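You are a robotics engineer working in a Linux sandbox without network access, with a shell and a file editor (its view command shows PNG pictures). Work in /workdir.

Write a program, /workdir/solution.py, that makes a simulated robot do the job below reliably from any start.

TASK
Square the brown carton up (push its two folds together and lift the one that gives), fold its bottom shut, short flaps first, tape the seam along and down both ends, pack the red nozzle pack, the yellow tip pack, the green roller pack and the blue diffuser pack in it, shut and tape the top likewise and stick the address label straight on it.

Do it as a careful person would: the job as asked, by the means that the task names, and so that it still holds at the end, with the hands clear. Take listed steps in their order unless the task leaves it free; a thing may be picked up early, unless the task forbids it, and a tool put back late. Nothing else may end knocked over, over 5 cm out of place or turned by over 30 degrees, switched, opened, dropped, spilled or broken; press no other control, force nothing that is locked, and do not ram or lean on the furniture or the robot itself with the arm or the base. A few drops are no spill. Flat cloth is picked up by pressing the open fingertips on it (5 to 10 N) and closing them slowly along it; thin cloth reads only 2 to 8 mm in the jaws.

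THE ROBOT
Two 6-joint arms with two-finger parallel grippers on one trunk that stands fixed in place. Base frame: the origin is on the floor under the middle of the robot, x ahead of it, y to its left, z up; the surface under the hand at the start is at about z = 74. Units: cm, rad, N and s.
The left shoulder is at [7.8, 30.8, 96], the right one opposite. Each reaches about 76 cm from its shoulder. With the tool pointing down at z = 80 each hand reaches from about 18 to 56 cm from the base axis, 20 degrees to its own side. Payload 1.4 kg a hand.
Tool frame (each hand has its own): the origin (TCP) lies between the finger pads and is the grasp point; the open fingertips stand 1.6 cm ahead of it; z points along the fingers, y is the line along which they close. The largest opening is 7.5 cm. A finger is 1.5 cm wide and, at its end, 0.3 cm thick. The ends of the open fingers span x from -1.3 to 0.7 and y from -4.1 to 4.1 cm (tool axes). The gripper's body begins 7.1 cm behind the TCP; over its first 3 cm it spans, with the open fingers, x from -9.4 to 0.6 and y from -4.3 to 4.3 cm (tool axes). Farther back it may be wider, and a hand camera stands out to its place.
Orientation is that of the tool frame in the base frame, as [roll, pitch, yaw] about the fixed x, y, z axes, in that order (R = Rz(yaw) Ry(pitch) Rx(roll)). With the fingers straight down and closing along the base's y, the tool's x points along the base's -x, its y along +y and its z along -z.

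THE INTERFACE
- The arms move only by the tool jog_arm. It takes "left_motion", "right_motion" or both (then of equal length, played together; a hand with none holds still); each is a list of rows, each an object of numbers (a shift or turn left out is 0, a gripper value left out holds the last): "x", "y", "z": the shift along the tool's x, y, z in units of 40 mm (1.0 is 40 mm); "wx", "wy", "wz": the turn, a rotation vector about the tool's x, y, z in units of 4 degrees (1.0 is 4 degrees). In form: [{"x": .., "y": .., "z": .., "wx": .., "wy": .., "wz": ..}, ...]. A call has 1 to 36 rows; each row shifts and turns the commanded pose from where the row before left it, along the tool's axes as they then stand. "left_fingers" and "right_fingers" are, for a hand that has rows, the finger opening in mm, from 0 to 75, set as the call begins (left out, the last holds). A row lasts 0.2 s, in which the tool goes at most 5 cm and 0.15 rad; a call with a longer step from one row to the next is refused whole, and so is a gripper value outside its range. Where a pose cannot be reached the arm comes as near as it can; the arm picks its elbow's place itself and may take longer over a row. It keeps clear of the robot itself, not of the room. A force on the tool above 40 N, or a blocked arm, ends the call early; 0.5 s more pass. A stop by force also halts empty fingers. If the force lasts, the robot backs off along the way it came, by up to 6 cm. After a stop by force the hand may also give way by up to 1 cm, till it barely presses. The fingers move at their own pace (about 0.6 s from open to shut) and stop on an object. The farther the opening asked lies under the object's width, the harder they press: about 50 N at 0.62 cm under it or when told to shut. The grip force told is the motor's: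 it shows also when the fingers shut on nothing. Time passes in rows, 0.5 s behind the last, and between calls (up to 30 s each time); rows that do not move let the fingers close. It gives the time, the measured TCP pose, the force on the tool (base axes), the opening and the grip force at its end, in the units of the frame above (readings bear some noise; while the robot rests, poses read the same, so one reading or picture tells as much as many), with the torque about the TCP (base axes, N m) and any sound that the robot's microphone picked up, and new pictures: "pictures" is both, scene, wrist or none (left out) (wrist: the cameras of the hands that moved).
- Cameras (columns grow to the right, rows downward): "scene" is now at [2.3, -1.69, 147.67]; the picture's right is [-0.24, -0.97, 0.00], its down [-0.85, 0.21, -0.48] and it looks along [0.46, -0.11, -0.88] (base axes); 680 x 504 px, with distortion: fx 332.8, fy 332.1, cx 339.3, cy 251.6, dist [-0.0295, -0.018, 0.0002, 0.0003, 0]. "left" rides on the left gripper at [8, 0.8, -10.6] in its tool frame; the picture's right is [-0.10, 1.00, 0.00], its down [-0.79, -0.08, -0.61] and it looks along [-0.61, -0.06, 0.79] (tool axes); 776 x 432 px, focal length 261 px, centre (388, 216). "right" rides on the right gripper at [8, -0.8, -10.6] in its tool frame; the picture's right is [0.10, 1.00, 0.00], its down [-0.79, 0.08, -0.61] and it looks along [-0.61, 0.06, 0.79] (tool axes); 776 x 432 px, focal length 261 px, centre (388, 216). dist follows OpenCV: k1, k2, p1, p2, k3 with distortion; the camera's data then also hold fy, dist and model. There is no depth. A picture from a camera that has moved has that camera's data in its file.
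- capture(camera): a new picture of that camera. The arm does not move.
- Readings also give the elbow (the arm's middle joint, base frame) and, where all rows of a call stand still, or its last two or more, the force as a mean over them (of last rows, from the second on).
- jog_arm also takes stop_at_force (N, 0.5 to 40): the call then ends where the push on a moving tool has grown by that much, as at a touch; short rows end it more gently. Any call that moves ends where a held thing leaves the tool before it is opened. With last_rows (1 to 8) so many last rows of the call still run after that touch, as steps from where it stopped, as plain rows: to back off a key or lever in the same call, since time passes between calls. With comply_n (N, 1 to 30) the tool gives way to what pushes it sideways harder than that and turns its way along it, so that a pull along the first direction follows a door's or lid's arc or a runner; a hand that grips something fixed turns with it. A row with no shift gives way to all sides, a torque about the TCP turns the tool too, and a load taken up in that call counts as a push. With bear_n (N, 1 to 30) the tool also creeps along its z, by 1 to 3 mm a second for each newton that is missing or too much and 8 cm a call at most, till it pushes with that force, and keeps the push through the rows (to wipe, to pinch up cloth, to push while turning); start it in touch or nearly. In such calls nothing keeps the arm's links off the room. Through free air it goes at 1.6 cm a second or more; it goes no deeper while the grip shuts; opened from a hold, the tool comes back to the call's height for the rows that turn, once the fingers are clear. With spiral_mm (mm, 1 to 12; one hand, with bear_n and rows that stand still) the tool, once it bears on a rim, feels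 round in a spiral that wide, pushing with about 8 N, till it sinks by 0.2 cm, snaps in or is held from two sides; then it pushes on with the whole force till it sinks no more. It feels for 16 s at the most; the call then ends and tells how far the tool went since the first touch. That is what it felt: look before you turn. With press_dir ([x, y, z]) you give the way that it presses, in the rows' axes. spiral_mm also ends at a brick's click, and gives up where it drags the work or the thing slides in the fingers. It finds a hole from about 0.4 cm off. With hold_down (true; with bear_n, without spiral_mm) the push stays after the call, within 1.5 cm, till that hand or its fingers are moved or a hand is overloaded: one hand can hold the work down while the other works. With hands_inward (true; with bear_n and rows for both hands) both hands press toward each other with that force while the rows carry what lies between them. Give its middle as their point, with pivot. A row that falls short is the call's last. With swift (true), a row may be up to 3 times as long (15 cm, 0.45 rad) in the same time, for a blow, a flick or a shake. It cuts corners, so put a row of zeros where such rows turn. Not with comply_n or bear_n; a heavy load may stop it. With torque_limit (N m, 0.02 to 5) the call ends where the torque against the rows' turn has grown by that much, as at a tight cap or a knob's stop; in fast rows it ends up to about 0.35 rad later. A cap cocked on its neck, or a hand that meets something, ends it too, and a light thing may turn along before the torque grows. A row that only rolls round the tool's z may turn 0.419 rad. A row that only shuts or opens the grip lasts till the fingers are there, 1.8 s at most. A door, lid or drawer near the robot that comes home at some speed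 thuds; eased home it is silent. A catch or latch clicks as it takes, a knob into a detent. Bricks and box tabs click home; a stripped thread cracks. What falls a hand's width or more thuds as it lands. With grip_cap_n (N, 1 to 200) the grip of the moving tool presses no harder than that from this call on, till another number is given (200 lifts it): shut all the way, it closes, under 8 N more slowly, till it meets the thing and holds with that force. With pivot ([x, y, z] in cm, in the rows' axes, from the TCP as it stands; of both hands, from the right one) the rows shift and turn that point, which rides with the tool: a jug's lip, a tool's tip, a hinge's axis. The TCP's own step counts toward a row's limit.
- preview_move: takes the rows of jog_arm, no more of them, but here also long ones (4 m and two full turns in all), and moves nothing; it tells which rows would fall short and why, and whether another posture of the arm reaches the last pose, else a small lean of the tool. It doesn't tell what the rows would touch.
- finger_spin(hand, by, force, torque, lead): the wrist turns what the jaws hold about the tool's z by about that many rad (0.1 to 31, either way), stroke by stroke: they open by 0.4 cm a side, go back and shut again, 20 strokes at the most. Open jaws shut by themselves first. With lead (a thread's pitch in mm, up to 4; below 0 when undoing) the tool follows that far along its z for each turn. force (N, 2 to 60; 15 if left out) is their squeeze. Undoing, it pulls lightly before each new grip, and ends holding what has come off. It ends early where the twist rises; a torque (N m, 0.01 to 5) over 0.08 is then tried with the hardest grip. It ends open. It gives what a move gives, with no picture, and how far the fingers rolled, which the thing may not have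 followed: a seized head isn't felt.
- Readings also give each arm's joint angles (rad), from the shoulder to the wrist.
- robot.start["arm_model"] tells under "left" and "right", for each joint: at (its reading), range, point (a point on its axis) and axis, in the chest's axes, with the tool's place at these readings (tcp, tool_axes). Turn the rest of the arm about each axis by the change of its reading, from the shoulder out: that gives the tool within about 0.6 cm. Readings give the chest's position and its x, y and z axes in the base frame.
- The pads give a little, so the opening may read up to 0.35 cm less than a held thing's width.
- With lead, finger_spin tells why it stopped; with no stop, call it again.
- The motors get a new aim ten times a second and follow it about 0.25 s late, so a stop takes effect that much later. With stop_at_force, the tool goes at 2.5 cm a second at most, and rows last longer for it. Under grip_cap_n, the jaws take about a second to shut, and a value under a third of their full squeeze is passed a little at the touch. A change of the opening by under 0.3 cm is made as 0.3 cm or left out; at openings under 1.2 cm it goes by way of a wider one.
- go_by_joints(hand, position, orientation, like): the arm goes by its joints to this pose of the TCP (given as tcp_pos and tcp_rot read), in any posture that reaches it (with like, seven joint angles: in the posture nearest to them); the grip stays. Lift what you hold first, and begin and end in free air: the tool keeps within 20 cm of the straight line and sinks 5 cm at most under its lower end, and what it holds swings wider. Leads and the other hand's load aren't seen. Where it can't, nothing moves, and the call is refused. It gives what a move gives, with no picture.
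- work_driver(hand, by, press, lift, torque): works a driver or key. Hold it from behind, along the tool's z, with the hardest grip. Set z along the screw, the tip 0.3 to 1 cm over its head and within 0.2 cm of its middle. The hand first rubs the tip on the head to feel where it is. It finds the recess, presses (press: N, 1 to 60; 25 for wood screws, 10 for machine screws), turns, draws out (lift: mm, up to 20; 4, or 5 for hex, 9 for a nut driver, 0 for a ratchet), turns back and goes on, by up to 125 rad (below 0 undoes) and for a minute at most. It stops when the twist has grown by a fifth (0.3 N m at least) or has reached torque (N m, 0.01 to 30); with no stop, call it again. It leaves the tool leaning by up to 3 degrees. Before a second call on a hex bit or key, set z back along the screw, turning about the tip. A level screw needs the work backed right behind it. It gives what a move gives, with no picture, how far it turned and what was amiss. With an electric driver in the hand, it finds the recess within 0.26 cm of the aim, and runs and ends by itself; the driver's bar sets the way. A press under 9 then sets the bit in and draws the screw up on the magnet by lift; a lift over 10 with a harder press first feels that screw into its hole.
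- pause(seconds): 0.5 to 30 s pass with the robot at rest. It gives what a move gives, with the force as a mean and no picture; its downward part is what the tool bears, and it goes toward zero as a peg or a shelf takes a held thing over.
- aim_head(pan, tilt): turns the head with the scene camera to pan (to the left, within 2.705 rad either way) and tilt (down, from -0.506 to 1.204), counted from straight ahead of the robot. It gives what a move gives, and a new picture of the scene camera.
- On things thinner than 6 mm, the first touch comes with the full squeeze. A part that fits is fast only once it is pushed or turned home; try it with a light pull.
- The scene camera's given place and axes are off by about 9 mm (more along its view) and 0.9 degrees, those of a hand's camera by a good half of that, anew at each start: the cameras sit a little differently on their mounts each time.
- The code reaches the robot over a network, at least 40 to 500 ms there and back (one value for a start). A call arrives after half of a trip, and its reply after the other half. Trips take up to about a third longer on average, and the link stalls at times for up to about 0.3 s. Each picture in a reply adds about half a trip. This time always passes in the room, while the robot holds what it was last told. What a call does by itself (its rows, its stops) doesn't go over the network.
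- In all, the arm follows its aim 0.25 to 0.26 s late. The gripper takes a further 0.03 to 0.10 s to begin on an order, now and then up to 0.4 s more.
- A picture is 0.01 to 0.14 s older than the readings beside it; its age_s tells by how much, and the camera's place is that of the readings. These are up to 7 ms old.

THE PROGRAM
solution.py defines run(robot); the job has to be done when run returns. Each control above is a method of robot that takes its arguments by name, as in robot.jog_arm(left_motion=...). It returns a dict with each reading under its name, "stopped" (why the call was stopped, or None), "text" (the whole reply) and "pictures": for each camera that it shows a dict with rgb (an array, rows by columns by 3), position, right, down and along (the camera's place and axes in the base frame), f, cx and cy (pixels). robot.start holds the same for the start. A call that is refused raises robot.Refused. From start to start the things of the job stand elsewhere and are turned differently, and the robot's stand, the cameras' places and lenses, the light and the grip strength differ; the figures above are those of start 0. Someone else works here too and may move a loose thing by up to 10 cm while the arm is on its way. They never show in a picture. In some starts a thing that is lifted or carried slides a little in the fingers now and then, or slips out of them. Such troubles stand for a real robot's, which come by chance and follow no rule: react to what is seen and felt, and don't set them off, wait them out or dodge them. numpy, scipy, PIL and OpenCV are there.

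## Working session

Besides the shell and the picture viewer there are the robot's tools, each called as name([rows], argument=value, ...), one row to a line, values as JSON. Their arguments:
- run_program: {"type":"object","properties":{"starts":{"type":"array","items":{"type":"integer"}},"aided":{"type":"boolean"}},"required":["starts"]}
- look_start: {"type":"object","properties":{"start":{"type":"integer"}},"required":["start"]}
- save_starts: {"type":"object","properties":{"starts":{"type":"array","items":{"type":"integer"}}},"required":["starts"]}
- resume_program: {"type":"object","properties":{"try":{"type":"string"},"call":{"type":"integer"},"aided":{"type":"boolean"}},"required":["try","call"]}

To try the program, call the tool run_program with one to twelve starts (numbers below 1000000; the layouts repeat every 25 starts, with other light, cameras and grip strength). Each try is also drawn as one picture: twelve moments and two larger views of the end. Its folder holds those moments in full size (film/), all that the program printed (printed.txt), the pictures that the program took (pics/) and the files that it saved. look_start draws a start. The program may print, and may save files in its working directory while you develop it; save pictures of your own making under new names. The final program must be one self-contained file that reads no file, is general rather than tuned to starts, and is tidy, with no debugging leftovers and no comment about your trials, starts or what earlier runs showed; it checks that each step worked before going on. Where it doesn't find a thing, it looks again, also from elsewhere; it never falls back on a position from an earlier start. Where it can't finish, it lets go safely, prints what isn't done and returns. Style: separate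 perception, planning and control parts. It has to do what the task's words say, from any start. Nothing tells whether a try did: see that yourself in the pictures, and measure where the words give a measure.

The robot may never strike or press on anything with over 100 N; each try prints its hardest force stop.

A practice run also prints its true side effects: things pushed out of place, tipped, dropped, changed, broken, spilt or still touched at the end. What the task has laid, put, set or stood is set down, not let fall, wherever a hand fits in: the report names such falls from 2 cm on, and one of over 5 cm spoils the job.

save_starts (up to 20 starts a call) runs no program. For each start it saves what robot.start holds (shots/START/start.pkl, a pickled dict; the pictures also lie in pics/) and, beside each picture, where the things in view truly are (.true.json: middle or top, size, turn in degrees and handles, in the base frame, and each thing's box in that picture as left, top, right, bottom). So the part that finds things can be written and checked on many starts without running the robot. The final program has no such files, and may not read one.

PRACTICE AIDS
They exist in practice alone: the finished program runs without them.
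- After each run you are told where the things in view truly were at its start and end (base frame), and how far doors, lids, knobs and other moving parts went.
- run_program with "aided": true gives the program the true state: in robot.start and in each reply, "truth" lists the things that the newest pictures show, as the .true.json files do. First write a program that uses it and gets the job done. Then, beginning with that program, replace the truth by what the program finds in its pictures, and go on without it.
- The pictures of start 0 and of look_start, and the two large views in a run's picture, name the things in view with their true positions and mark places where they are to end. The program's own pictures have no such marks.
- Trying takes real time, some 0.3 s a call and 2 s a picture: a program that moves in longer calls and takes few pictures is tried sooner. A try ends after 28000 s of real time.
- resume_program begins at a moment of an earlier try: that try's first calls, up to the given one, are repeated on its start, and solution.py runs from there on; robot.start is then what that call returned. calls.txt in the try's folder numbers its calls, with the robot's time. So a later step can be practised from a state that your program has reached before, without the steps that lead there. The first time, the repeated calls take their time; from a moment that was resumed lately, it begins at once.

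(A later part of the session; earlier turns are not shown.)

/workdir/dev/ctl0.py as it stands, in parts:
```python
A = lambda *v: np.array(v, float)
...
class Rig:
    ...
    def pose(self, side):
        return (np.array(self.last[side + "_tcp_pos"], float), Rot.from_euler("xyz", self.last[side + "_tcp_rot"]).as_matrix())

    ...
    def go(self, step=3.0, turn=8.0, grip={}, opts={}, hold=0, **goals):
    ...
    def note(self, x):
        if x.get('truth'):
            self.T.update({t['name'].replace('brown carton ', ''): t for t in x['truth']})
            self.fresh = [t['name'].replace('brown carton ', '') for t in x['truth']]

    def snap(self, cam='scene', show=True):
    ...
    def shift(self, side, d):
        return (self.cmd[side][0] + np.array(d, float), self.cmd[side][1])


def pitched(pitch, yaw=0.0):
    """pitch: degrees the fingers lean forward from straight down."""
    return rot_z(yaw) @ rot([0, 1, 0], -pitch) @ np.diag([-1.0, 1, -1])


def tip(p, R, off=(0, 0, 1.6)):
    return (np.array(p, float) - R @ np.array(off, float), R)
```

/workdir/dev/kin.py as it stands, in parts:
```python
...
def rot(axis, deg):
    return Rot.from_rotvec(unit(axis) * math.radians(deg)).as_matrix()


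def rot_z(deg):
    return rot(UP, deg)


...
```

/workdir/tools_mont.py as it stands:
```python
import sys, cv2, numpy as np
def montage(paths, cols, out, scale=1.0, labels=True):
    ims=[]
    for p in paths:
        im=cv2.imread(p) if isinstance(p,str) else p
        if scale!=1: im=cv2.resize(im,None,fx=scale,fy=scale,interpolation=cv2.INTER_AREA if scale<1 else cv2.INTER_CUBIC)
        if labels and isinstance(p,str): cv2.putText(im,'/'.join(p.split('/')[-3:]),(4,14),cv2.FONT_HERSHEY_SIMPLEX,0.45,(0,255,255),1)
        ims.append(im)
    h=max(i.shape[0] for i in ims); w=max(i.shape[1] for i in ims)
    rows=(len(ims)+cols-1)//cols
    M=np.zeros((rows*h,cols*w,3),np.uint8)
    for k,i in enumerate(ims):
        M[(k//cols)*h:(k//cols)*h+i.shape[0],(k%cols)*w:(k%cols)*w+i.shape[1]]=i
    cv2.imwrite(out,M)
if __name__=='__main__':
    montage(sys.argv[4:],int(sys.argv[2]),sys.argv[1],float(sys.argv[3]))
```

run_program(starts=[4], aided=true)

```text
start 4: the program ran to its end; ended at 40 s after 36 calls; force stops 0; side effects: pk carton is still touched; picture: runs/005_start4/film.png
truly, at the start (base frame, cm): brown carton middle [41.4, -6.8, 74.2], turned -93.0 degrees; red nozzle pack middle [61.3, -0.6, 75.5], turned 33.0 degrees; brown carton inside top [36.9, -6.6, 81.8], turned -93.0 degrees; yellow tip pack middle [41.9, 13.9, 75.4], turned -52.0 degrees; green roller pack middle [30.9, 11.7, 75.6], turned 7.0 degrees; blue diffuser pack middle [47.0, 24.9, 75.5], turned -159.0 degrees; address label middle [59.0, 13.0, 81.5], turned -90.0 degrees; brown carton back bottom flap middle [31.8, -21.4, 75.1], turned to 0.0 degrees (shut 90.0, open 0.0); brown carton front bottom flap middle [32.5, -6.4, 74.2], turned to 0.0 degrees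 (shut 90.0, open 0.0); brown carton left bottom flap middle [33.1, -2.9, 74.8], turned to 0.0 degrees (shut 90.0, open 0.0); brown carton back wall middle [40.7, -21.8, 75.1], turned to 178.0 degrees (shut 90.0, open 0.0); brown carton left wall middle [41.6, -3.3, 74.8], turned to 2.0 degrees (shut 90.0, open 0.0); brown carton back top flap middle [49.6, -22.2, 75.1], turned to 0.0 degrees (shut 90.0, open 0.0); brown carton front top flap middle [50.3, -7.2, 74.2], turned to 0.0 degrees (shut 90.0, open 0.0); brown carton left top flap middle [50.0, -3.7, 74.8], turned to 0.0 degrees (shut 90.0, open 0.0); label feeder middle [61.6, 13.0, 77.7], turned -90.0 degrees
truly, at the end (base frame, cm): brown carton middle [41.6, -5.0, 74.2], turned -94.0 degrees; red nozzle pack middle [61.3, -0.6, 75.5], turned 33.0 degrees; brown carton inside top [37.2, -4.7, 81.8], turned -94.0 degrees; yellow tip pack middle [41.9, 13.9, 75.4], turned -52.0 degrees; green roller pack middle [30.9, 11.7, 75.6], turned 7.0 degrees; blue diffuser pack middle [47.0, 24.9, 75.5], turned -159.0 degrees; address label middle [59.0, 13.0, 81.5], turned -90.0 degrees; brown carton left wall middle [41.8, -1.5, 74.8], turned to 2.0 degrees (shut 90.0, open 0.0); brown carton left bottom flap middle [33.4, -0.9, 74.8], turned to 0.0 degrees (shut 90.0, open 0.0); brown carton left top flap middle [50.3, -2.0, 74.8], turned to 0.0 degrees (shut 90.0, open 0.0); brown carton front bottom flap middle [32.8, -4.4, 74.2], turned to 0.0 degrees (shut 90.0, open 0.0); brown carton front top flap middle [50.5, -5.6, 74.2], turned to 0.0 degrees (shut 90.0, open 0.0); brown carton back wall middle [40.6, -20.0, 75.1], turned to 178.0 degrees (shut 90.0, open 0.0); brown carton back top flap middle [49.5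, -20.5, 75.1], turned to 0.0 degrees (shut 90.0, open 0.0); brown carton back bottom flap middle [31.8, -19.4, 75.1], turned to 0.0 degrees (shut 90.0, open 0.0); label feeder middle [61.6, 13.0, 77.7], turned -90.0 degrees
truly, parts that move: brown carton back bottom flap turns from 90 (shut) to 0 (open) degrees: 0 at the start, 0 to 0 on the way, 0 at the end; brown carton front bottom flap turns from 90 (shut) to 0 (open) degrees: 0 at the start, 0 to 0 on the way, 0 at the end; brown carton left bottom flap turns from 90 (shut) to 0 (open) degrees: 0 at the start, 0 to 0 on the way, 0 at the end; brown carton back wall turns from 90 (shut) to 0 (open) degrees: 178 at the start, 178 to 178 on the way, 178 at the end; brown carton left wall turns from 90 (shut) to 0 (open) degrees: 2 at the start, 2 to 2 on the way, 2 at the end; brown carton back top flap turns from 90 (shut) to 0 (open) degrees: 0 at the start, 0 to 0 on the way, 0 at the end; brown carton front top flap turns from 90 (shut) to 0 (open) degrees: 0 at the start, 0 to 0 on the way, 0 at the end; brown carton left top flap turns from 90 (shut) to 0 (open) degrees: 0 at the start, 0 to 0 on the way, 0 at the end

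#23 l [41.7  4.1 75. ] e [0.09 2.33 1.26] [1.8 2.2 2. ] F [-1.5, 11.7, 12.6] g 0.0  
#23 r [ 39.9 -30.   81.6] e [-0.25  0.06 -0.27] [-0.1  0.6 -0.1] F [1.3, 0.1, -1.7] g 0.0  
   #24 ([41.6, -5.0, 74.2], -94.0, 0) {'lw': 2.0, 'rw': 2.0, 'baw': 178.0, 'lbof': 0.0, 'ltf': 0.0, 'rbof': -0.0, 'babof': 0.0, 'fbof': 0.0, 'batf': 0.0}
#25 l [41.7  4.1 75. ] e [0.09 2.33 1.26] [1.8 2.2 2. ] F [-1.4, 12.1, 13.0] g 0.0  
#25 r [ 40.  -27.6  84.7] e [-0.24  0.11 -0.34] [0.3 0.6 0.1] F [-0.7, -0.4, -0.7] g 0.0  
   #26 ([41.6, -5.0, 74.2], -94.0, 0) {'lw': 2.0, 'rw': 2.0, 'lbof': 0.0, 'ltf': 0.0, 'baw': 178.0, 'rbof': -0.0, 'fbof': 0.0, 'babof': 0.0, 'ftf': 0.0}
#27 l [41.7  4.1 75. ] e [0.09 2.33 1.26] [1.8 2.2 2. ] F [-2.0, 11.7, 13.1] g 0.0  
#27 r [ 40.2 -24.5  87. ] e [-0.19  0.01 -0.29] [0.2 0.6 0. ] F [-3.2, -0.4, -1.0] g 0.0  
   #28 ([41.6, -5.0, 74.2], -94.0, 0) {'lw': 2.0, 'lbof': 0.0, 'ltf': 0.0, 'rw': 2.0, 'baw': 178.0, 'fbof': 0.0, 'rbof': -0.0, 'ftf': 0.0, 'babof': 0.0}
#29 l [41.7  4.1 75. ] e [0.09 2.32 1.26] [1.8 2.2 2. ] F [-2.2, 12.0, 12.5] g 0.0  
#29 r [ 40.4 -20.9  88.5] e [-0.09  0.08 -0.2 ] [0.2 0.4 0. ] F [-0.9, -0.3, -0.8] g 0.0  
   #30 ([41.6, -5.0, 74.2], -94.0, 0) {'lw': 2.0, 'lbof': 0.0, 'ltf': 0.0, 'baw': 178.0, 'rw': 2.0, 'fbof': 0.0, 'ftf': 0.0, 'babof': 0.0, 'batf': 0.0}
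#31 l [41.7  4.1 75. ] e [0.09 2.32 1.26] [1.8 2.2 2. ] F [-2.3, 12.1, 12.5] g 0.0  
#31 r [ 40.6 -17.   89.1] e [-0.09  0.01  0.05] [0.3 0.  0.1] F [-0.6, -1.4, -0.4] g 0.0  
   #32 ([41.6, -5.0, 74.2], -94.0, 0) {'lw': 2.0, 'lbof': 0.0, 'ltf': 0.0, 'baw': 178.0, 'fbof': 0.0, 'ftf': 0.0, 'rw': 2.0, 'babof': 0.0, 'batf': 0.0}
#33 r [ 40.6 -25.   93.1] e [-0.08  0.04 -0.35] [-0.2  0.6 -0.1] F [-1.3, -0.2, 0.1] g 0.0  
   #34 ([41.6, -5.0, 74.2], -94.0, 0) {'lw': 2.0, 'lbof': 0.0, 'ltf': 0.0, 'fbof': 0.0, 'ftf': 0.0, 'baw': 178.0, 'rw': 2.0, 'rbof': -0.0, 'batf': 0.0}
   #35 ([41.6, -5.0, 74.2], -94.0, 0) {'lw': 2.0, 'lbof': 0.0, 'ltf': 0.0, 'fbof': 0.0, 'ftf': 0.0, 'baw': 178.0, 'rw': 2.0, 'rbof': -0.0, 'batf': 0.0}
dict_keys(['stopped', 'text', 'time_s', 'left_tcp_pos', 'left_tcp_rot', 'left_contact_force', 'left_mean force', 'left_wrist_torque', 'left_finger_gap', 'left_grasp_force', 'left_joint angles', 'left_elbow', 'right_tcp_pos', 'right_tcp_rot', 'right_contact_force', 'right_mean force', 'right_wrist_torque', 'right_finger_gap', 'right_grasp_force', 'right_joint angles', 'right_elbow', 'chest position', 'chest axes', 'head pan, tilt', 'truth', 'pictures'])
```

```bash
cd /workdir; head -38 runs/005_start4/printed.txt | cut -c1-130; ls runs/005_start4/pics/*.png | xargs -n1 basename | tr '\n' ' '
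```

```text
#1 l [41.9  7.1 83.3] e [-0.17  0.04  0.09] [ 0.1 -0.2 -0.2] F [-0.5, 0.2, 0.7] g 0.0  
#1 r [ 39.6 -35.   83.6] e [-0.21  0.03  0.09] [-0.1  0.3 -0.2] F [-1.3, 1.0, 0.0] g 0.0  
#2 l [41.9  7.1 77.3] e [ 0.09 -0.08  0.23] [ 0.  -0.4 -0. ] F [-0.2, -0.2, 1.0] g 0.0  
#2 r [ 39.6 -35.   77.6] e [ 0.06 -0.12  0.17] [-0.2 -0.1 -0.1] F [-0.6, -0.1, 1.0] g 0.0  
#3 l [41.9  7.1 76.3] e [-0.   -0.08  0.2 ] [ 0.  -0.3 -0. ] F [-3.6, 1.1, 2.5] g 0.0  
#3 r [ 39.6 -35.   76.6] e [-0.   -0.12  0.17] [-0.1  0.1 -0.1] F [-2.2, 1.0, 2.6] g 0.0  
#4 l [41.9  7.1 75.8] e [ 0.02 -0.11  0.55] [-0.3 -0.3 -0.2] F [-1.2, 1.3, 3.3] g 0.0  
#4 r [ 39.6 -35.   76.1] e [ 0.09 -0.08  0.2 ] [-0.2 -0.1 -0.1] F [-0.3, -0.2, 0.5] g 0.0  
#5 l [41.9  7.1 75.3] e [-0.02 -0.15  1.01] [-0.7  0.1 -0.1] F [-4.2, 2.7, 5.4] g 0.0  
#5 r [ 39.6 -35.   75.6] e [-0.01 -0.09  0.16] [-0.1  0.1 -0.1] F [-0.3, 0.6, 0.7] g 0.0  
#6 l [41.9  7.1 74.8] e [-0.01 -0.15  1.47] [-1.3  0.2 -0.3] F [-2.6, 2.6, 7.9] g 0.0  
#6 r [ 39.6 -35.   75.1] e [ 0.02 -0.06  0.53] [-0.2 -0.1 -0.1] F [-1.8, -0.4, 4.0] g 0.0  
#7 l [41.9  7.1 74.3] e [-0.01 -0.11  1.89] [-2.1  0.6 -0.3] F [-2.8, 5.4, 10.0] g 0.0  
#7 r [ 39.6 -35.   74.6] e [ 0.01 -0.06  1.  ] [-0.2 -0.1 -0.1] F [-2.3, 0.0, 7.4] g 0.0  
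#8 l [41.9  7.1 73.3] e [ 0.01 -0.08  2.8 ] [-2.8  1.  -0.1] F [-5.1, 7.0, 13.3] g 0.0  
#8 r [ 39.6 -35.   73.6] e [ 0.01 -0.02  1.92] [ 0.1 -0.1 -0.1] F [-4.3, -0.4, 15.7] g 0.0  
#9 l [41.9  7.1 74.3] e [-0.   -0.06  1.9 ] [-3.1  1.1 -0.2] F [-1.2, 4.8, 8.0] g 0.0  
#9 r [ 39.6 -35.   74.6] e [ 0.02 -0.03  1.02] [ 0.1 -0.1 -0.1] F [-2.6, -0.4, 4.9] g 0.0  
#10 l [41.9  7.1 75. ] e [-0.   -0.07  1.29] [-2.6  1.1 -0.1] F [-0.4, 2.8, 5.7] g 0.0  
#10 r [ 39.6 -35.   75.3] e [ 0.01 -0.02  0.35] [ 0.1 -0.1 -0.1] F [0.0, 0.1, 2.0] g 0.0  
#11 l [41.7  5.1 75. ] e [0.04 1.58 1.27] [-0.4  2.5  1.4] F [-2.3, 10.4, 12.1] g 0.0  
#11 r [ 39.7 -33.3  75.3] e [ 0.14 -0.85  0.32] [-1.8 -0.  -0.2] F [-2.2, -1.6, 2.2] g 0.0  
   #12 ([41.4, -6.8, 74.2], -93.0, 0) {'rw': 2.0, 'lw': 2.0, 'rbof': -0.0, 'baw': 178.0, 'ltf': 0.0, 'lbof': 0.0, 'babof': 0.0, 'b
#13 l [41.7  4.1 75. ] e [0.08 2.34 1.25] [1.6 2.3 2. ] F [-2.4, 12.7, 12.5] g 0.0  
#13 r [ 39.8 -32.3  75.6] e [ 0.21 -0.45  0.09] [-1.2 -0.1  0. ] F [1.0, -0.4, 0.2] g 0.0  
   #14 ([41.4, -6.5, 74.2], -93.0, 0) {'rw': 2.0, 'lw': 2.0, 'baw': 178.0, 'rbof': -0.0, 'ltf': 0.0, 'lbof': 0.0, 'babof': 0.0, 'b
#15 l [41.7  4.1 75. ] e [0.09 2.34 1.26] [1.6 2.3 2. ] F [-2.6, 11.9, 11.9] g 0.0  
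#15 r [ 39.8 -31.3  76.1] e [-0.1  -0.35 -0.29] [-0.9  0.4 -0.1] F [-0.8, -0.8, -1.6] g 0.0  
   #16 ([41.6, -5.5, 74.2], -94.0, 0) {'rw': 2.0, 'lw': 2.0, 'baw': 178.0, 'rbof': -0.0, 'lbof': 0.0, 'ltf': 0.0, 'babof': 0.0, 'b
#17 l [41.7  4.1 75. ] e [0.09 2.33 1.26] [1.6 2.3 2. ] F [-1.3, 11.9, 11.8] g 0.0  
#17 r [ 39.9 -30.8  77.1] e [-0.24 -0.34 -0.37] [-0.7  0.6 -0.1] F [1.3, -0.9, -2.2] g 0.0  
   #18 ([41.6, -5.0, 74.2], -94.0, 0) {'rw': 2.0, 'lw': 2.0, 'baw': 178.0, 'rbof': -0.0, 'lbof': 0.0, 'ltf': 0.0, 'babof': 0.0, 'b
#19 l [41.7  4.1 75. ] e [0.09 2.33 1.26] [1.7 2.2 2. ] F [-2.5, 11.9, 12.2] g 0.0  
#19 r [ 39.9 -30.3  78.6] e [-0.25 -0.21 -0.37] [-0.6  0.6 -0. ] F [-0.2, -0.4, -0.2] g 0.0  
   #20 ([41.6, -5.0, 74.2], -94.0, 0) {'rw': 2.0, 'lw': 2.0, 'baw': 178.0, 'rbof': -0.0, 'lbof': 0.0, 'ltf': 0.0, 'babof': 0.0, 'b
#21 l [41.7  4.1 75. ] e [0.09 2.33 1.26] [1.8 2.2 2. ] F [-1.8, 12.8, 12.4] g 0.0  
#21 r [ 39.9 -29.5  80.6] e [-0.27 -0.11 -0.35] [-0.3  0.6  0. ] F [0.3, -0.4, -1.0] g 0.0  
   #22 ([41.6, -5.0, 74.2], -94.0, 0) {'lw': 2.0, 'rw': 2.0, 'baw': 178.0, 'lbof': 0.0, 'rbof': -0.0, 'ltf': 0.0, 'babof': 0.0, 'b
000_left.png 000_right.png 000_scene.png 001_left.png 001_right.png 012_left.png 012_right.png 012_scene.png 013_scene.png 015_scene.png 017_scene.png 019_scene.png 021_scene.png 023_scene.png 025_scene.png 027_scene.png 029_scene.png 031_scene.png 033_scene.png 035_scene.png 038_scene.png 
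```

```bash
cd /workdir && cat > dev/e1.py <<'EOF'
def run(robot):
    r = Rig(robot)
    r.note(robot.start)
    c = r.T['brown carton']; C0=A(*c['centre']); C0[2]=74; Rc=rot_z(c['yaw']+90)
    W=lambda x,y,z: C0+Rc@A(x,y,z)
    RL=Rc@rot([1,0,0],-35)@pitched(10,0); RR=Rc@rot([1,0,0],10)@pitched(10,0)
    r.go(left=tip(W(0,13,8),RL), right=tip(W(0,-28,8),RR), grip=dict(left=0,right=0))
    r.go(left=tip(W(0,13,-0.5),RL), right=tip(W(0,-28,-0.8),RR), step=1.5)
    zl=-0.5+r.pose('left')[0][2]-r.cmd['left'][0][2]+0.15; zr=-0.8+r.pose('right')[0][2]-r.cmd['right'][0][2]+0.15
    r.go(left=tip(W(0,13,zl),RL), right=tip(W(0,-28,zr),RR), step=1.5)
    r.go(left=tip(W(0,11,zl),RL), right=tip(W(0,-26.3,zr),RR), step=1.0)
    r.go(left=tip(W(0,10.5,zl),RL), right=tip(W(0,-25.3,zr),RR), step=1.0)
    r.go(left=tip(W(0,10.5,zl-1),RL),step=1.0)
    r.snap()
    for y,z in ((-24.3,0.2),(-23.3,0.3),(-22.8,1.5),(-22.3,3),(-21.5,5)):
        r.go(right=tip(W(0,y,z),RR), step=0.5)
        r.snap()
    for th in (30,45,60,75,90):
        t=math.radians(th)
        r.go(right=tip(W(0,-11-15*math.cos(t)+2,15*math.sin(t)-1.5),RR), step=1.0)
        r.snap()
    r.go(right=r.shift('right',(0,-8,4)),step=1.0)
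    r.snap()
    r.last=robot.pause(seconds=10)
    r.snap()
EOF
cat > mk.sh <<'EOF'
cd /workdir; cat dev/kin.py dev/cam.py dev/ctl0.py "$@" > solution.py
EOF
chmod +x mk.sh; ./mk.sh dev/e1.py
```

```text
(no output)
```

run_program(starts=[4], aided=true)

```text
start 4: the program ran to its end; ended at 37 s after 31 calls; force stops 0; side effects: none; picture: runs/006_start4/film.png
truly, at the start (base frame, cm): brown carton middle [41.4, -6.8, 74.2], turned -93.0 degrees; red nozzle pack middle [61.3, -0.6, 75.5], turned 33.0 degrees; brown carton inside top [36.9, -6.6, 81.8], turned -93.0 degrees; yellow tip pack middle [41.9, 13.9, 75.4], turned -52.0 degrees; green roller pack middle [30.9, 11.7, 75.6], turned 7.0 degrees; blue diffuser pack middle [47.0, 24.9, 75.5], turned -159.0 degrees; address label middle [59.0, 13.0, 81.5], turned -90.0 degrees; brown carton back bottom flap middle [31.8, -21.4, 75.1], turned to 0.0 degrees (shut 90.0, open 0.0); brown carton front bottom flap middle [32.5, -6.4, 74.2], turned to 0.0 degrees (shut 90.0, open 0.0); brown carton left bottom flap middle [33.1, -2.9, 74.8], turned to 0.0 degrees (shut 90.0, open 0.0); brown carton back wall middle [40.7, -21.8, 75.1], turned to 178.0 degrees (shut 90.0, open 0.0); brown carton left wall middle [41.6, -3.3, 74.8], turned to 2.0 degrees (shut 90.0, open 0.0); brown carton back top flap middle [49.6, -22.2, 75.1], turned to 0.0 degrees (shut 90.0, open 0.0); brown carton front top flap middle [50.3, -7.2, 74.2], turned to 0.0 degrees (shut 90.0, open 0.0); brown carton left top flap middle [50.0, -3.7, 74.8], turned to 0.0 degrees (shut 90.0, open 0.0); label feeder middle [61.6, 13.0, 77.7], turned -90.0 degrees
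truly, at the end (base frame, cm): brown carton middle [41.5, -6.7, 74.2], turned -94.0 degrees; red nozzle pack middle [61.3, -0.6, 75.5], turned 33.0 degrees; brown carton inside top [37.0, -6.4, 81.8], turned -94.0 degrees; yellow tip pack middle [41.9, 13.9, 75.4], turned -52.0 degrees; green roller pack middle [30.9, 11.7, 75.6], turned 7.0 degrees; blue diffuser pack middle [47.0, 24.9, 75.5], turned -159.0 degrees; address label middle [59.0, 13.0, 81.5], turned -90.0 degrees; brown carton left wall middle [41.8, -1.9, 78.6], turned to 32.6 degrees (shut 90.0, open 0.0); brown carton back wall middle [40.7, -19.3, 82.6], turned to 147.4 degrees (shut 90.0, open 0.0); brown carton left top flap middle [50.3, -2.5, 78.6], turned to 0.0 degrees (shut 90.0, open 0.0); brown carton left bottom flap middle [33.3, -1.4, 78.6], turned to 0.0 degrees (shut 90.0, open 0.0); brown carton back top flap middle [49.5, -19.9, 82.6], turned to -0.0 degrees (shut 90.0, open 0.0); brown carton back bottom flap middle [31.8, -18.7, 82.6], turned to -0.0 degrees (shut 90.0, open 0.0); brown carton right wall middle [40.4, -24.1, 78.3], turned to 32.6 degrees (shut 90.0, open 0.0); brown carton front top flap middle [50.3, -7.3, 74.2], turned to 1.0 degrees (shut 90.0, open 0.0); brown carton front bottom flap middle [32.6, -6.1, 74.2], turned to 0.3 degrees (shut 90.0, open 0.0)
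truly, parts that move: brown carton back bottom flap turns from 90 (shut) to 0 (open) degrees: 0 at the start, 0 to 0 on the way, -0 at the end; brown carton front bottom flap turns from 90 (shut) to 0 (open) degrees: 0 at the start, 0 to 0.3 on the way, 0.3 at the end; brown carton left bottom flap turns from 90 (shut) to 0 (open) degrees: 0 at the start, 0 to 0 on the way, 0 at the end; brown carton back wall turns from 90 (shut) to 0 (open) degrees: 178 at the start, 91.2 to 178 on the way, 147.4 at the end; brown carton left wall turns from 90 (shut) to 0 (open) degrees: 2 at the start, 2 to 88.8 on the way, 32.6 at the end; brown carton back top flap turns from 90 (shut) to 0 (open) degrees: 0 at the start, 0 to 0 on the way, -0 at the end; brown carton front top flap turns from 90 (shut) to 0 (open) degrees: 0 at the start, 0 to 1.1 on the way, 1 at the end; brown carton left top flap turns from 90 (shut) to 0 (open) degrees: 0 at the start, 0 to 0 on the way, 0 at the end
] [-5.   0.2 -0.6] F [-1.2, -5.4, 1.6] g 0.0  
   #11 ([41.5, -6.8, 74.2], -93.0, 0) {'lw': 2.0, 'baw': 178.0, 'ltf': 0.0, 'lbof': 0.0, 'babof': 0.0, 'batf': 0.0, 'ftf': 0.0, 'fbof': 0.0}
#12 r [ 39.9 -29.8  77.1] e [ 0.1  -2.75 -0.37] [-5.8 -0.1 -0.8] F [-0.5, -5.8, -2.8] g 0.0  
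   #13 ([41.6, -6.6, 74.5], -93.0, 2) {'lw': 2.0, 'baw': 178.0, 'ltf': 0.0, 'lbof': 0.0, 'babof': 0.0, 'batf': 0.0, 'ftf': 0.0, 'fbof': 0.0}
#14 r [ 39.9 -29.3  78.6] e [ 0.02 -3.03 -0.45] [-6.5 -0.1 -0.8] F [-0.2, -6.8, 0.0] g 0.0  
   #15 ([41.6, -6.5, 74.9], -93.0, 4) {'lw': 2.0, 'baw': 178.0, 'ltf': 0.0, 'lbof': 0.0, 'babof': 0.0, 'batf': 0.0, 'ftf': 0.0, 'fbof': 0.0}
#16 r [ 40.  -28.5  80.6] e [ 0.08 -3.51 -0.34] [-7.8 -0.  -1.1] F [4.0, -7.2, -1.7] g 0.0  
   #17 ([41.6, -6.4, 75.5], -93.0, 7) {'lw': 2.0, 'baw': 178.0, 'ltf': 0.0, 'lbof': 0.0, 'babof': 0.0, 'batf': 0.0, 'ftf': 0.0, 'fbof': 0.0}
#18 r [ 40.  -29.   81.6] e [ 0.06 -2.92 -0.38] [-7.2  0.1 -1. ] F [-2.4, -5.1, -0.7] g 0.0  
   #19 ([41.6, -6.3, 75.8], -93.0, 9) {'lw': 2.0, 'baw': 178.0, 'ltf': 0.0, 'lbof': 0.0, 'babof': 0.0, 'batf': 0.0, 'ftf': 0.0, 'fbof': 0.0}
#20 r [ 40.1 -26.6  84.7] e [ 0.05 -4.42 -0.12] [-9.7 -0.3 -1.5] F [-0.7, -9.7, 0.1] g 0.0  
   #21 ([41.6, -6.1, 76.8], -93.0, 14) {'lw': 2.0, 'baw': 178.0, 'ltf': 0.0, 'lbof': 0.0, 'babof': 0.0, 'ftf': 0.0, 'batf': 0.0, 'fbof': 0.0}
#22 r [ 40.2 -23.5  87. ] e [ 0.18 -6.27  0.16] [-13.8  -0.4  -2.2] F [-1.6, -14.5, 3.2] g 0.0  
   #23 ([41.7, -5.6, 77.6], -93.0, 18) {'lw': 2.0, 'ltf': 0.0, 'baw': 178.0, 'lbof': 0.0, 'babof': 0.0, 'ftf': 0.0, 'batf': 0.0, 'fbof': 0.0}
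#24 r [ 40.4 -19.9  88.5] e [ 0.05 -8.88  0.6 ] [-19.9  -0.4  -2.7] F [-1.1, -20.4, 5.1] g 0.0  
   #25 ([41.7, -5.4, 78.2], -93.0, 21) {'lw': 2.0, 'ltf': 0.0, 'baw': 178.0, 'lbof': 0.0, 'ftf': 0.0, 'babof': 0.0, 'batf': 0.0, 'fbof': 0.0}
#26 r [ 40.6 -16.   89.1] e [-0.28 -4.13  0.69] [-11.4  -0.8   0. ] F [-1.6, -1.3, 1.5] g 0.0  
   #27 ([41.4, -6.3, 74.3], -94.0, 1) {'lw': 88.8, 'ltf': 0.0, 'lbof': 0.0, 'rbof': -0.0, 'baw': 91.2, 'babof': -0.0, 'batf': -0.0, 'ftf': 1.1, 'fbof': 0.3}
#28 r [ 40.6 -24.   93.1] e [-0.16 -0.03 -0.32] [-0.4  0.7 -0.1] F [4.0, 0.8, -1.3] g 0.0  
   #29 ([41.5, -6.7, 74.2], -94.0, 0) {'lw': 32.6, 'baw': 147.4, 'ltf': 0.0, 'lbof': 0.0, 'batf': -0.0, 'babof': -0.0, 'ftf': 1.0, 'fbof': 0.3, 'rbof': -0.0}
   #30 ([41.5, -6.7, 74.2], -94.0, 0) {'lw': 32.6, 'baw': 147.4, 'ltf': 0.0, 'lbof': 0.0, 'batf': -0.0, 'babof': -0.0, 'ftf': 1.0, 'fbof': 0.3, 'rbof': -0.0}
```

```bash
cd /workdir; head -16 runs/006_start4/printed.txt | cut -c1-110; cat > sc.py <<'EOF'
#!/usr/bin/env python3
# usage: sc.py run cam cols scale x0,y0,x1,y1 [indices...]
import sys,glob,cv2
from tools_mont import montage
d=glob.glob('/workdir/runs/%03d_*'%int(sys.argv[1]))[0]
fs=sorted(glob.glob(d+'/pics/*_%s.png'%sys.argv[2])) if sys.argv[2]!='film' else sorted(glob.glob(d+'/film/*.png'))
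if len(sys.argv)>6: fs=[fs[int(i)] for i in sys.argv[6:]]
ims=[]
for f in fs:
    im=cv2.imread(f)
    if sys.argv[2] in('left','right'): im=cv2.rotate(im,cv2.ROTATE_180)
    if sys.argv[5]!='-':
        x0,y0,x1,y1=map(int,sys.argv[5].split(',')); im=im[y0:y1,x0:x1]
    k=float(sys.argv[4]); im=cv2.resize(im,None,fx=k,fy=k,interpolation=cv2.INTER_CUBIC if k>1 else cv2.INTER_AREA)
    cv2.putText(im,f.split('/')[-1][:-4],(4,14),cv2.FONT_HERSHEY_SIMPLEX,0.45,(0,255,255),1); ims.append(im)
montage(ims,int(sys.argv[3]),'/workdir/v/m.png')
EOF
chmod +x sc.py; ./sc.py 6 scene 3 1.3 200,100,600,370 -4 -3 -1
```

```text
#1 l [41.9  7.1 83.3] e [-0.17  0.04  0.09] [ 0.1 -0.2 -0.2] F [-0.5, 0.2, 0.7] g 0.0  
#1 r [ 39.6 -35.   83.6] e [-0.21  0.03  0.09] [-0.1  0.3 -0.2] F [-1.3, 1.0, 0.0] g 0.0  
#2 l [41.9  7.1 74.8] e [ 0.06 -0.17  1.49] [-1.3  0.  -0.3] F [-3.1, 2.5, 7.2] g 0.0  
#2 r [ 39.6 -35.   74.8] e [0.15 0.01 0.78] [-0.  -0.1 -0. ] F [-4.2, 0.5, 6.9] g 0.0  
#3 l [41.9  7.1 76.4] e [-0.   -0.09  0.02] [-0.9  0.1 -0.1] F [3.0, -0.7, -0.7] g 0.0  
#3 r [ 39.6 -35.   75.7] e [ 0.12  0.03 -0.07] [-0.  -0.1 -0. ] F [-1.0, 0.2, -0.2] g 0.0  
#4 l [41.7  5.1 76.4] e [-0.05 -0.03  0.22] [-0.2 -0.  -0.2] F [-1.2, 1.2, 0.2] g 0.0  
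#4 r [ 39.7 -33.3  75.7] e [ 0.11 -0.38 -0.07] [-0.8 -0.  -0.1] F [1.2, -1.9, -0.4] g 0.0  
#5 l [41.7  4.6 76.4] e [0.04 0.19 0.19] [-0.1 -0.   0.1] F [-1.0, 1.3, 1.3] g 0.0  
#5 r [ 39.8 -32.3  75.7] e [ 0.06 -0.67 -0.07] [-1.2  0.  -0.3] F [-0.9, -1.5, 1.4] g 0.0  
#6 l [41.7  4.6 75.4] e [0.03 0.18 1.06] [-0.2  0.1  0.1] F [-2.6, 3.1, 7.0] g 0.0  
   #7 ([41.4, -6.8, 74.2], -93.0, 0) {'lw': 2.0, 'baw': 178.0, 'ltf': 0.0, 'lbof': 0.0, 'babof': 0.0, 'batf': 
#8 r [ 39.8 -31.3  75.8] e [ 0.03 -1.59 -0.11] [-3.1  0.2 -0.5] F [1.4, -4.5, 1.7] g 0.0  
   #9 ([41.4, -6.8, 74.2], -93.0, 0) {'lw': 2.0, 'baw': 178.0, 'ltf': 0.0, 'lbof': 0.0, 'babof': 0.0, 'batf': 
#10 r [ 39.9 -30.3  75.9] e [ 0.02 -2.46 -0.21] [-5.   0.2 -0.6] F [-1.2, -5.4, 1.6] g 0.0  
   #11 ([41.5, -6.8, 74.2], -93.0, 0) {'lw': 2.0, 'baw': 178.0, 'ltf': 0.0, 'lbof': 0.0, 'babof': 0.0, 'batf':
```

View /workdir/v/m.png

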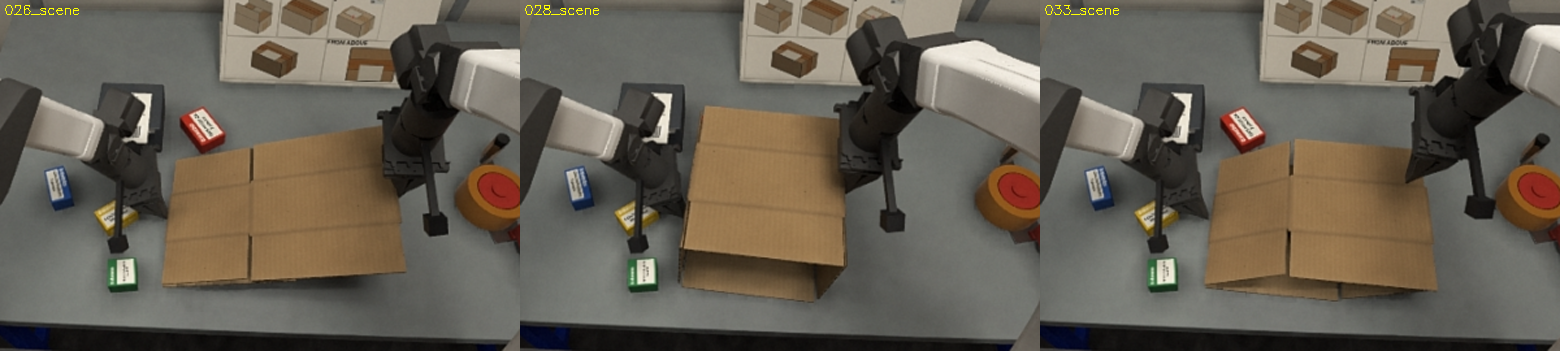

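```bash
cd /workdir && cat > dev/e1.py <<'EOF'
def run(robot):
    r = Rig(robot)
    r.note(robot.start)
    c = r.T['brown carton']; C0=A(*c['centre']); C0[2]=74; Rc=rot_z(c['yaw']+90)
    W=lambda x,y,z: C0+Rc@A(x,y,z)
    RL=Rc@rot([1,0,0],-52)@pitched(10,0); RR=Rc@rot([1,0,0],25)@pitched(10,0)
    r.quiet=True
    r.go(left=tip(W(0,13,8),RL), right=tip(W(0,-28,8),RR), grip=dict(left=0,right=0))
    r.go(left=tip(W(0,13,-0.5),RL), right=tip(W(0,-28,-0.8),RR), step=1.5)
    zl=-0.5+r.pose('left')[0][2]-r.cmd['left'][0][2]+0.15; zr=-0.8+r.pose('right')[0][2]-r.cmd['right'][0][2]+0.15
    r.go(left=tip(W(0,13,zl),RL), right=tip(W(0,-28,zr),RR), step=1.5)
    r.go(left=tip(W(0,10.5,zl),RL), right=tip(W(0,-25.3,zr),RR), step=1.0)
    r.go(left=tip(W(0,10,zl-1),RL),step=1.0)
    r.quiet=False
    for y,z in ((-22,0.3),(-20,2),(-18.5,3),(-17,4),(-16,5),(-15,7)):
        r.go(right=tip(W(0,y,z),RR), step=0.5)
        r.snap()
    RR=Rc@rot([1,0,0],45)@pitched(10,0)
    def arc(th): 
        t=math.radians(th); return tip(W(0,-11.5-12.5*math.cos(t),12.5*math.sin(t)+0.5),RR)
    r.go(right=arc(75),step=1.0); r.snap()
    for th in (100,112,124,136):
        r.go(right=[arc(a) for a in range(80,th+1,4)], step=1.0)
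        r.snap()
        r.go(right=[arc(a) for a in range(th,59,-4)], step=1.0)
        r.snap()
EOF
./mk.sh dev/e1.py
```

```text
(no output)
```

run_program(starts=[4], aided=true)

```text
start 4: the program ran to its end; ended at 49 s after 35 calls; force stops 1, the hardest at 40 N; side effects: pk carton left is still touched; pk carton right is still touched; picture: runs/007_start4/film.png
truly, at the start (base frame, cm): brown carton middle [41.4, -6.8, 74.2], turned -93.0 degrees; red nozzle pack middle [61.3, -0.6, 75.5], turned 33.0 degrees; brown carton inside top [36.9, -6.6, 81.8], turned -93.0 degrees; yellow tip pack middle [41.9, 13.9, 75.4], turned -52.0 degrees; green roller pack middle [30.9, 11.7, 75.6], turned 7.0 degrees; blue diffuser pack middle [47.0, 24.9, 75.5], turned -159.0 degrees; address label middle [59.0, 13.0, 81.5], turned -90.0 degrees; brown carton back bottom flap middle [31.8, -21.4, 75.1], turned to 0.0 degrees (shut 90.0, open 0.0); brown carton front bottom flap middle [32.5, -6.4, 74.2], turned to 0.0 degrees (shut 90.0, open 0.0); brown carton left bottom flap middle [33.1, -2.9, 74.8], turned to 0.0 degrees (shut 90.0, open 0.0); brown carton back wall middle [40.7, -21.8, 75.1], turned to 178.0 degrees (shut 90.0, open 0.0); brown carton left wall middle [41.6, -3.3, 74.8], turned to 2.0 degrees (shut 90.0, open 0.0); brown carton back top flap middle [49.6, -22.2, 75.1], turned to 0.0 degrees (shut 90.0, open 0.0); brown carton front top flap middle [50.3, -7.2, 74.2], turned to 0.0 degrees (shut 90.0, open 0.0); brown carton left top flap middle [50.0, -3.7, 74.8], turned to 0.0 degrees (shut 90.0, open 0.0); label feeder middle [61.6, 13.0, 77.7], turned -90.0 degrees
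truly, at the end (base frame, cm): brown carton middle [43.1, -5.5, 78.0], turned -93.0 degrees; red nozzle pack middle [61.5, -0.5, 75.5], turned 32.0 degrees; brown carton inside top [38.8, -2.6, 85.2], turned -93.0 degrees; yellow tip pack middle [41.9, 14.4, 75.4], turned -54.0 degrees; green roller pack middle [30.9, 11.7, 75.6], turned 7.0 degrees; blue diffuser pack middle [47.0, 24.9, 75.5], turned -159.0 degrees; address label middle [59.0, 13.0, 81.5], turned -90.0 degrees; brown carton right wall middle [42.3, -21.6, 86.7], turned to 20.4 degrees (shut 90.0, open 0.0); brown carton left wall middle [43.3, -0.7, 79.4], turned to 20.4 degrees (shut 90.0, open 0.0); brown carton right bottom flap middle [33.8, -21.1, 86.7], turned to -0.1 degrees (shut 90.0, open 0.0); brown carton back wall middle [42.5, -16.7, 88.1], turned to 159.6 degrees (shut 90.0, open 0.0); brown carton right top flap middle [50.8, -22.0, 86.7], turned to -0.1 degrees (shut 90.0, open 0.0); brown carton left top flap middle [51.8, -1.1, 79.3], turned to 0.6 degrees (shut 90.0, open 0.0); brown carton back bottom flap middle [33.7, -16.3, 88.1], turned to 0.1 degrees (shut 90.0, open 0.0); brown carton left bottom flap middle [34.8, -0.2, 79.4], turned to 0.0 degrees (shut 90.0, open 0.0); brown carton back top flap middle [51.4, -17.2, 88.1], turned to 0.1 degrees (shut 90.0, open 0.0)
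truly, parts that move: brown carton back bottom flap turns from 90 (shut) to 0 (open) degrees: 0 at the start, 0 to 0.1 on the way, 0.1 at the end; brown carton front bottom flap turns from 90 (shut) to 0 (open) degrees: 0 at the start, 0 to 0 on the way, 0 at the end; brown carton left bottom flap turns from 90 (shut) to 0 (open) degrees: 0 at the start, 0 to 0 on the way, 0 at the end; brown carton back wall turns from 90 (shut) to 0 (open) degrees: 178 at the start, 158.3 to 178 on the way, 159.6 at the end; brown carton left wall turns from 90 (shut) to 0 (open) degrees: 2 at the start, 2 to 21.7 on the way, 20.4 at the end; brown carton back top flap turns from 90 (shut) to 0 (open) degrees: 0 at the start, 0 to 0.1 on the way, 0.1 at the end; brown carton front top flap turns from 90 (shut) to 0 (open) degrees: 0 at the start, 0 to 0.6 on the way, 0.5 at the end; brown carton left top flap turns from 90 (shut) to 0 (open) degrees: 0 at the start, 0 to 0.6 on the way, 0.6 at the end
[0.2, -17.9, 1.4] g 0.0  
   #17 ([42.8, -5.5, 75.9], -91.0, 9) {'lw': 2.0, 'baw': 178.0, 'ltf': 0.0, 'lbof': 0.0, 'babof': 0.0, 'batf': 0.0, 'ftf': 0.0, 'fbof': 0.0}
#18 r [ 40.3 -22.6  87.7] e [ 3.21 -6.98 -1.36] [-16.3  -7.3  -5.2] F [-2.0, -17.4, 4.6] g 0.0  
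   #19 ([43.4, -4.9, 77.4], -89.0, 17) {'lw': 2.0, 'ltf': 0.0, 'lbof': 0.0, 'baw': 178.0, 'ftf': 0.0, 'babof': 0.0, 'fbof': 0.0, 'batf': 0.0}
#20 r [ 40.6 -17.2  87.9] e [ 8.45 -9.43  1.42] [-17.8 -18.9 -11.3] F [3.5, -22.2, 8.2] g 0.0  
   #21 ([45.1, -3.6, 78.4], -79.0, 23) {'lw': 2.1, 'ltf': 0.0, 'baw': 178.0, 'lbof': 0.0, 'ftf': 0.0, 'babof': 0.0, 'fbof': 0.0, 'batf': 0.0}
#22 r [ 40.1 -25.6  86.4] e [ 2.38 -4.   -0.71] [-9.7 -6.  -2.4] F [1.2, -10.1, 2.6] g 0.0  
   #23 ([43.1, -4.7, 77.4], -90.0, 17) {'lw': 2.0, 'ltf': 0.0, 'baw': 178.0, 'lbof': 0.0, 'ftf': 0.0, 'babof': 0.0, 'fbof': 0.0, 'batf': 0.0}
#24 r [ 40.7 -14.7  87.2] e [ 10.67 -10.19   3.26] [-17.4 -23.9 -14.4] F [4.3, -23.3, 10.5] g 0.0  
   #25 ([45.9, -2.9, 78.9], -74.0, 26) {'lw': 2.1, 'ltf': 0.0, 'baw': 178.0, 'lbof': 0.0, 'ftf': 0.0, 'babof': 0.0, 'fbof': 0.0, 'batf': 0.0}
#26 r [ 40.1 -25.6  86.4] e [ 1.7  -3.38 -0.6 ] [-8.  -4.5 -1.9] F [-1.3, -9.6, 2.8] g 0.0  
   #27 ([43.0, -4.6, 77.6], -91.0, 18) {'lw': 2.0, 'baw': 178.0, 'ltf': 0.0, 'lbof': 0.0, 'babof': 0.0, 'ftf': 0.0, 'batf': 0.0, 'fbof': 0.0}
#28 r [ 40.8 -12.4  86. ] e [  0.55 -12.54   0.77] [-6.  -2.8 -0.9] F [-2.1, -0.1, -0.4] g 0.0 stopped in row 5 (right hand): the force on the tool passed its limit at 40 N (the readings are from after the stop); the commanded pose is now the measured one 
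   #29 ([43.2, -4.8, 79.7], -91.0, 30) {'lw': 2.0, 'baw': 178.0, 'babof': 0.0, 'ltf': 0.0, 'lbof': 0.0, 'batf': 0.0, 'ftf': 0.0, 'fbof': 0.0}
#30 r [ 40.1 -25.6  86.4] e [-0.01  0.19  0.03] [ 0.2 -0.3 -0. ] F [-2.0, 0.6, 0.1] g 0.0  
   #31 ([43.1, -5.7, 78.2], -91.0, 22) {'rbof': -0.1, 'lw': 19.1, 'baw': 160.9, 'babof': 0.1, 'ltf': 0.6, 'lbof': 0.0, 'batf': 0.1, 'ftf': 0.6, 'fbof': 0.0}
#32 r [ 40.9 -10.4  84.3] e [0.21 0.28 0.55] [ 0.8 -0.5 -0.2] F [-1.9, -0.9, 2.1] g 0.0  
   #33 ([43.2, -3.3, 81.7], -93.0, 44) {'lw': 21.7, 'baw': 158.3, 'fbof': 0.0, 'ltf': 0.6, 'lbof': 0.0, 'rw': 21.7, 'babof': 0.1, 'ftf': 0.5, 'rbof': -0.1}
#34 r [ 40.1 -25.6  86.4] e [-0.03  0.21  0.14] [ 0.2 -0.3 -0.1] F [-2.2, 0.9, -0.4] g 0.0  
   #35 ([43.1, -5.5, 78.0], -93.0, 20) {'lw': 20.4, 'rbof': -0.1, 'baw': 159.6, 'ltf': 0.6, 'babof': 0.1, 'lbof': 0.0, 'batf': 0.1, 'ftf': 0.5, 'fbof': 0.0}
```

```bash
cd /workdir && cat > dev/e2.py <<'EOF'
def run(robot):
    r = Rig(robot)
    C0=A(41.4,-6.8,74); Rc=rot_z(-3)
    W=lambda x,y,z: C0+Rc@A(x,y,z)
    RL=Rc@rot([1,0,0],-35)@pitched(10,0); RR=Rc@rot([1,0,0],10)@pitched(10,0)
    r.cmd['left']=tip(W(0,10.5,0.14),RL); r.cmd['right']=tip(W(0,-9,13.5),RR)
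    r.go(right=r.shift('right',(0,-4,0)),step=1.0); r.snap()
    RL=Rc@rot([1,0,0],-60)@pitched(10,0)
    r.go(left=tip(W(0,11.3,1.5),RL),step=1.0); r.snap()
    RR=Rc@rot([1,0,0],50)@pitched(10,0)
    def arc(th): 
        t=math.radians(th); return tip(W(0,-11.5-12.5*math.cos(t),12.5*math.sin(t)+0.5),RR)
    r.go(right=arc(75),step=1.0); r.snap()
    for th in (100,112,124,136):
        r.go(right=[arc(a) for a in range(80,th+1,4)], step=1.0)
        r.snap()
        r.go(right=[arc(a) for a in range(th,55,-4)], step=1.0)
        r.snap()
EOF
./mk.sh dev/e2.py
```

```text
(no output)
```

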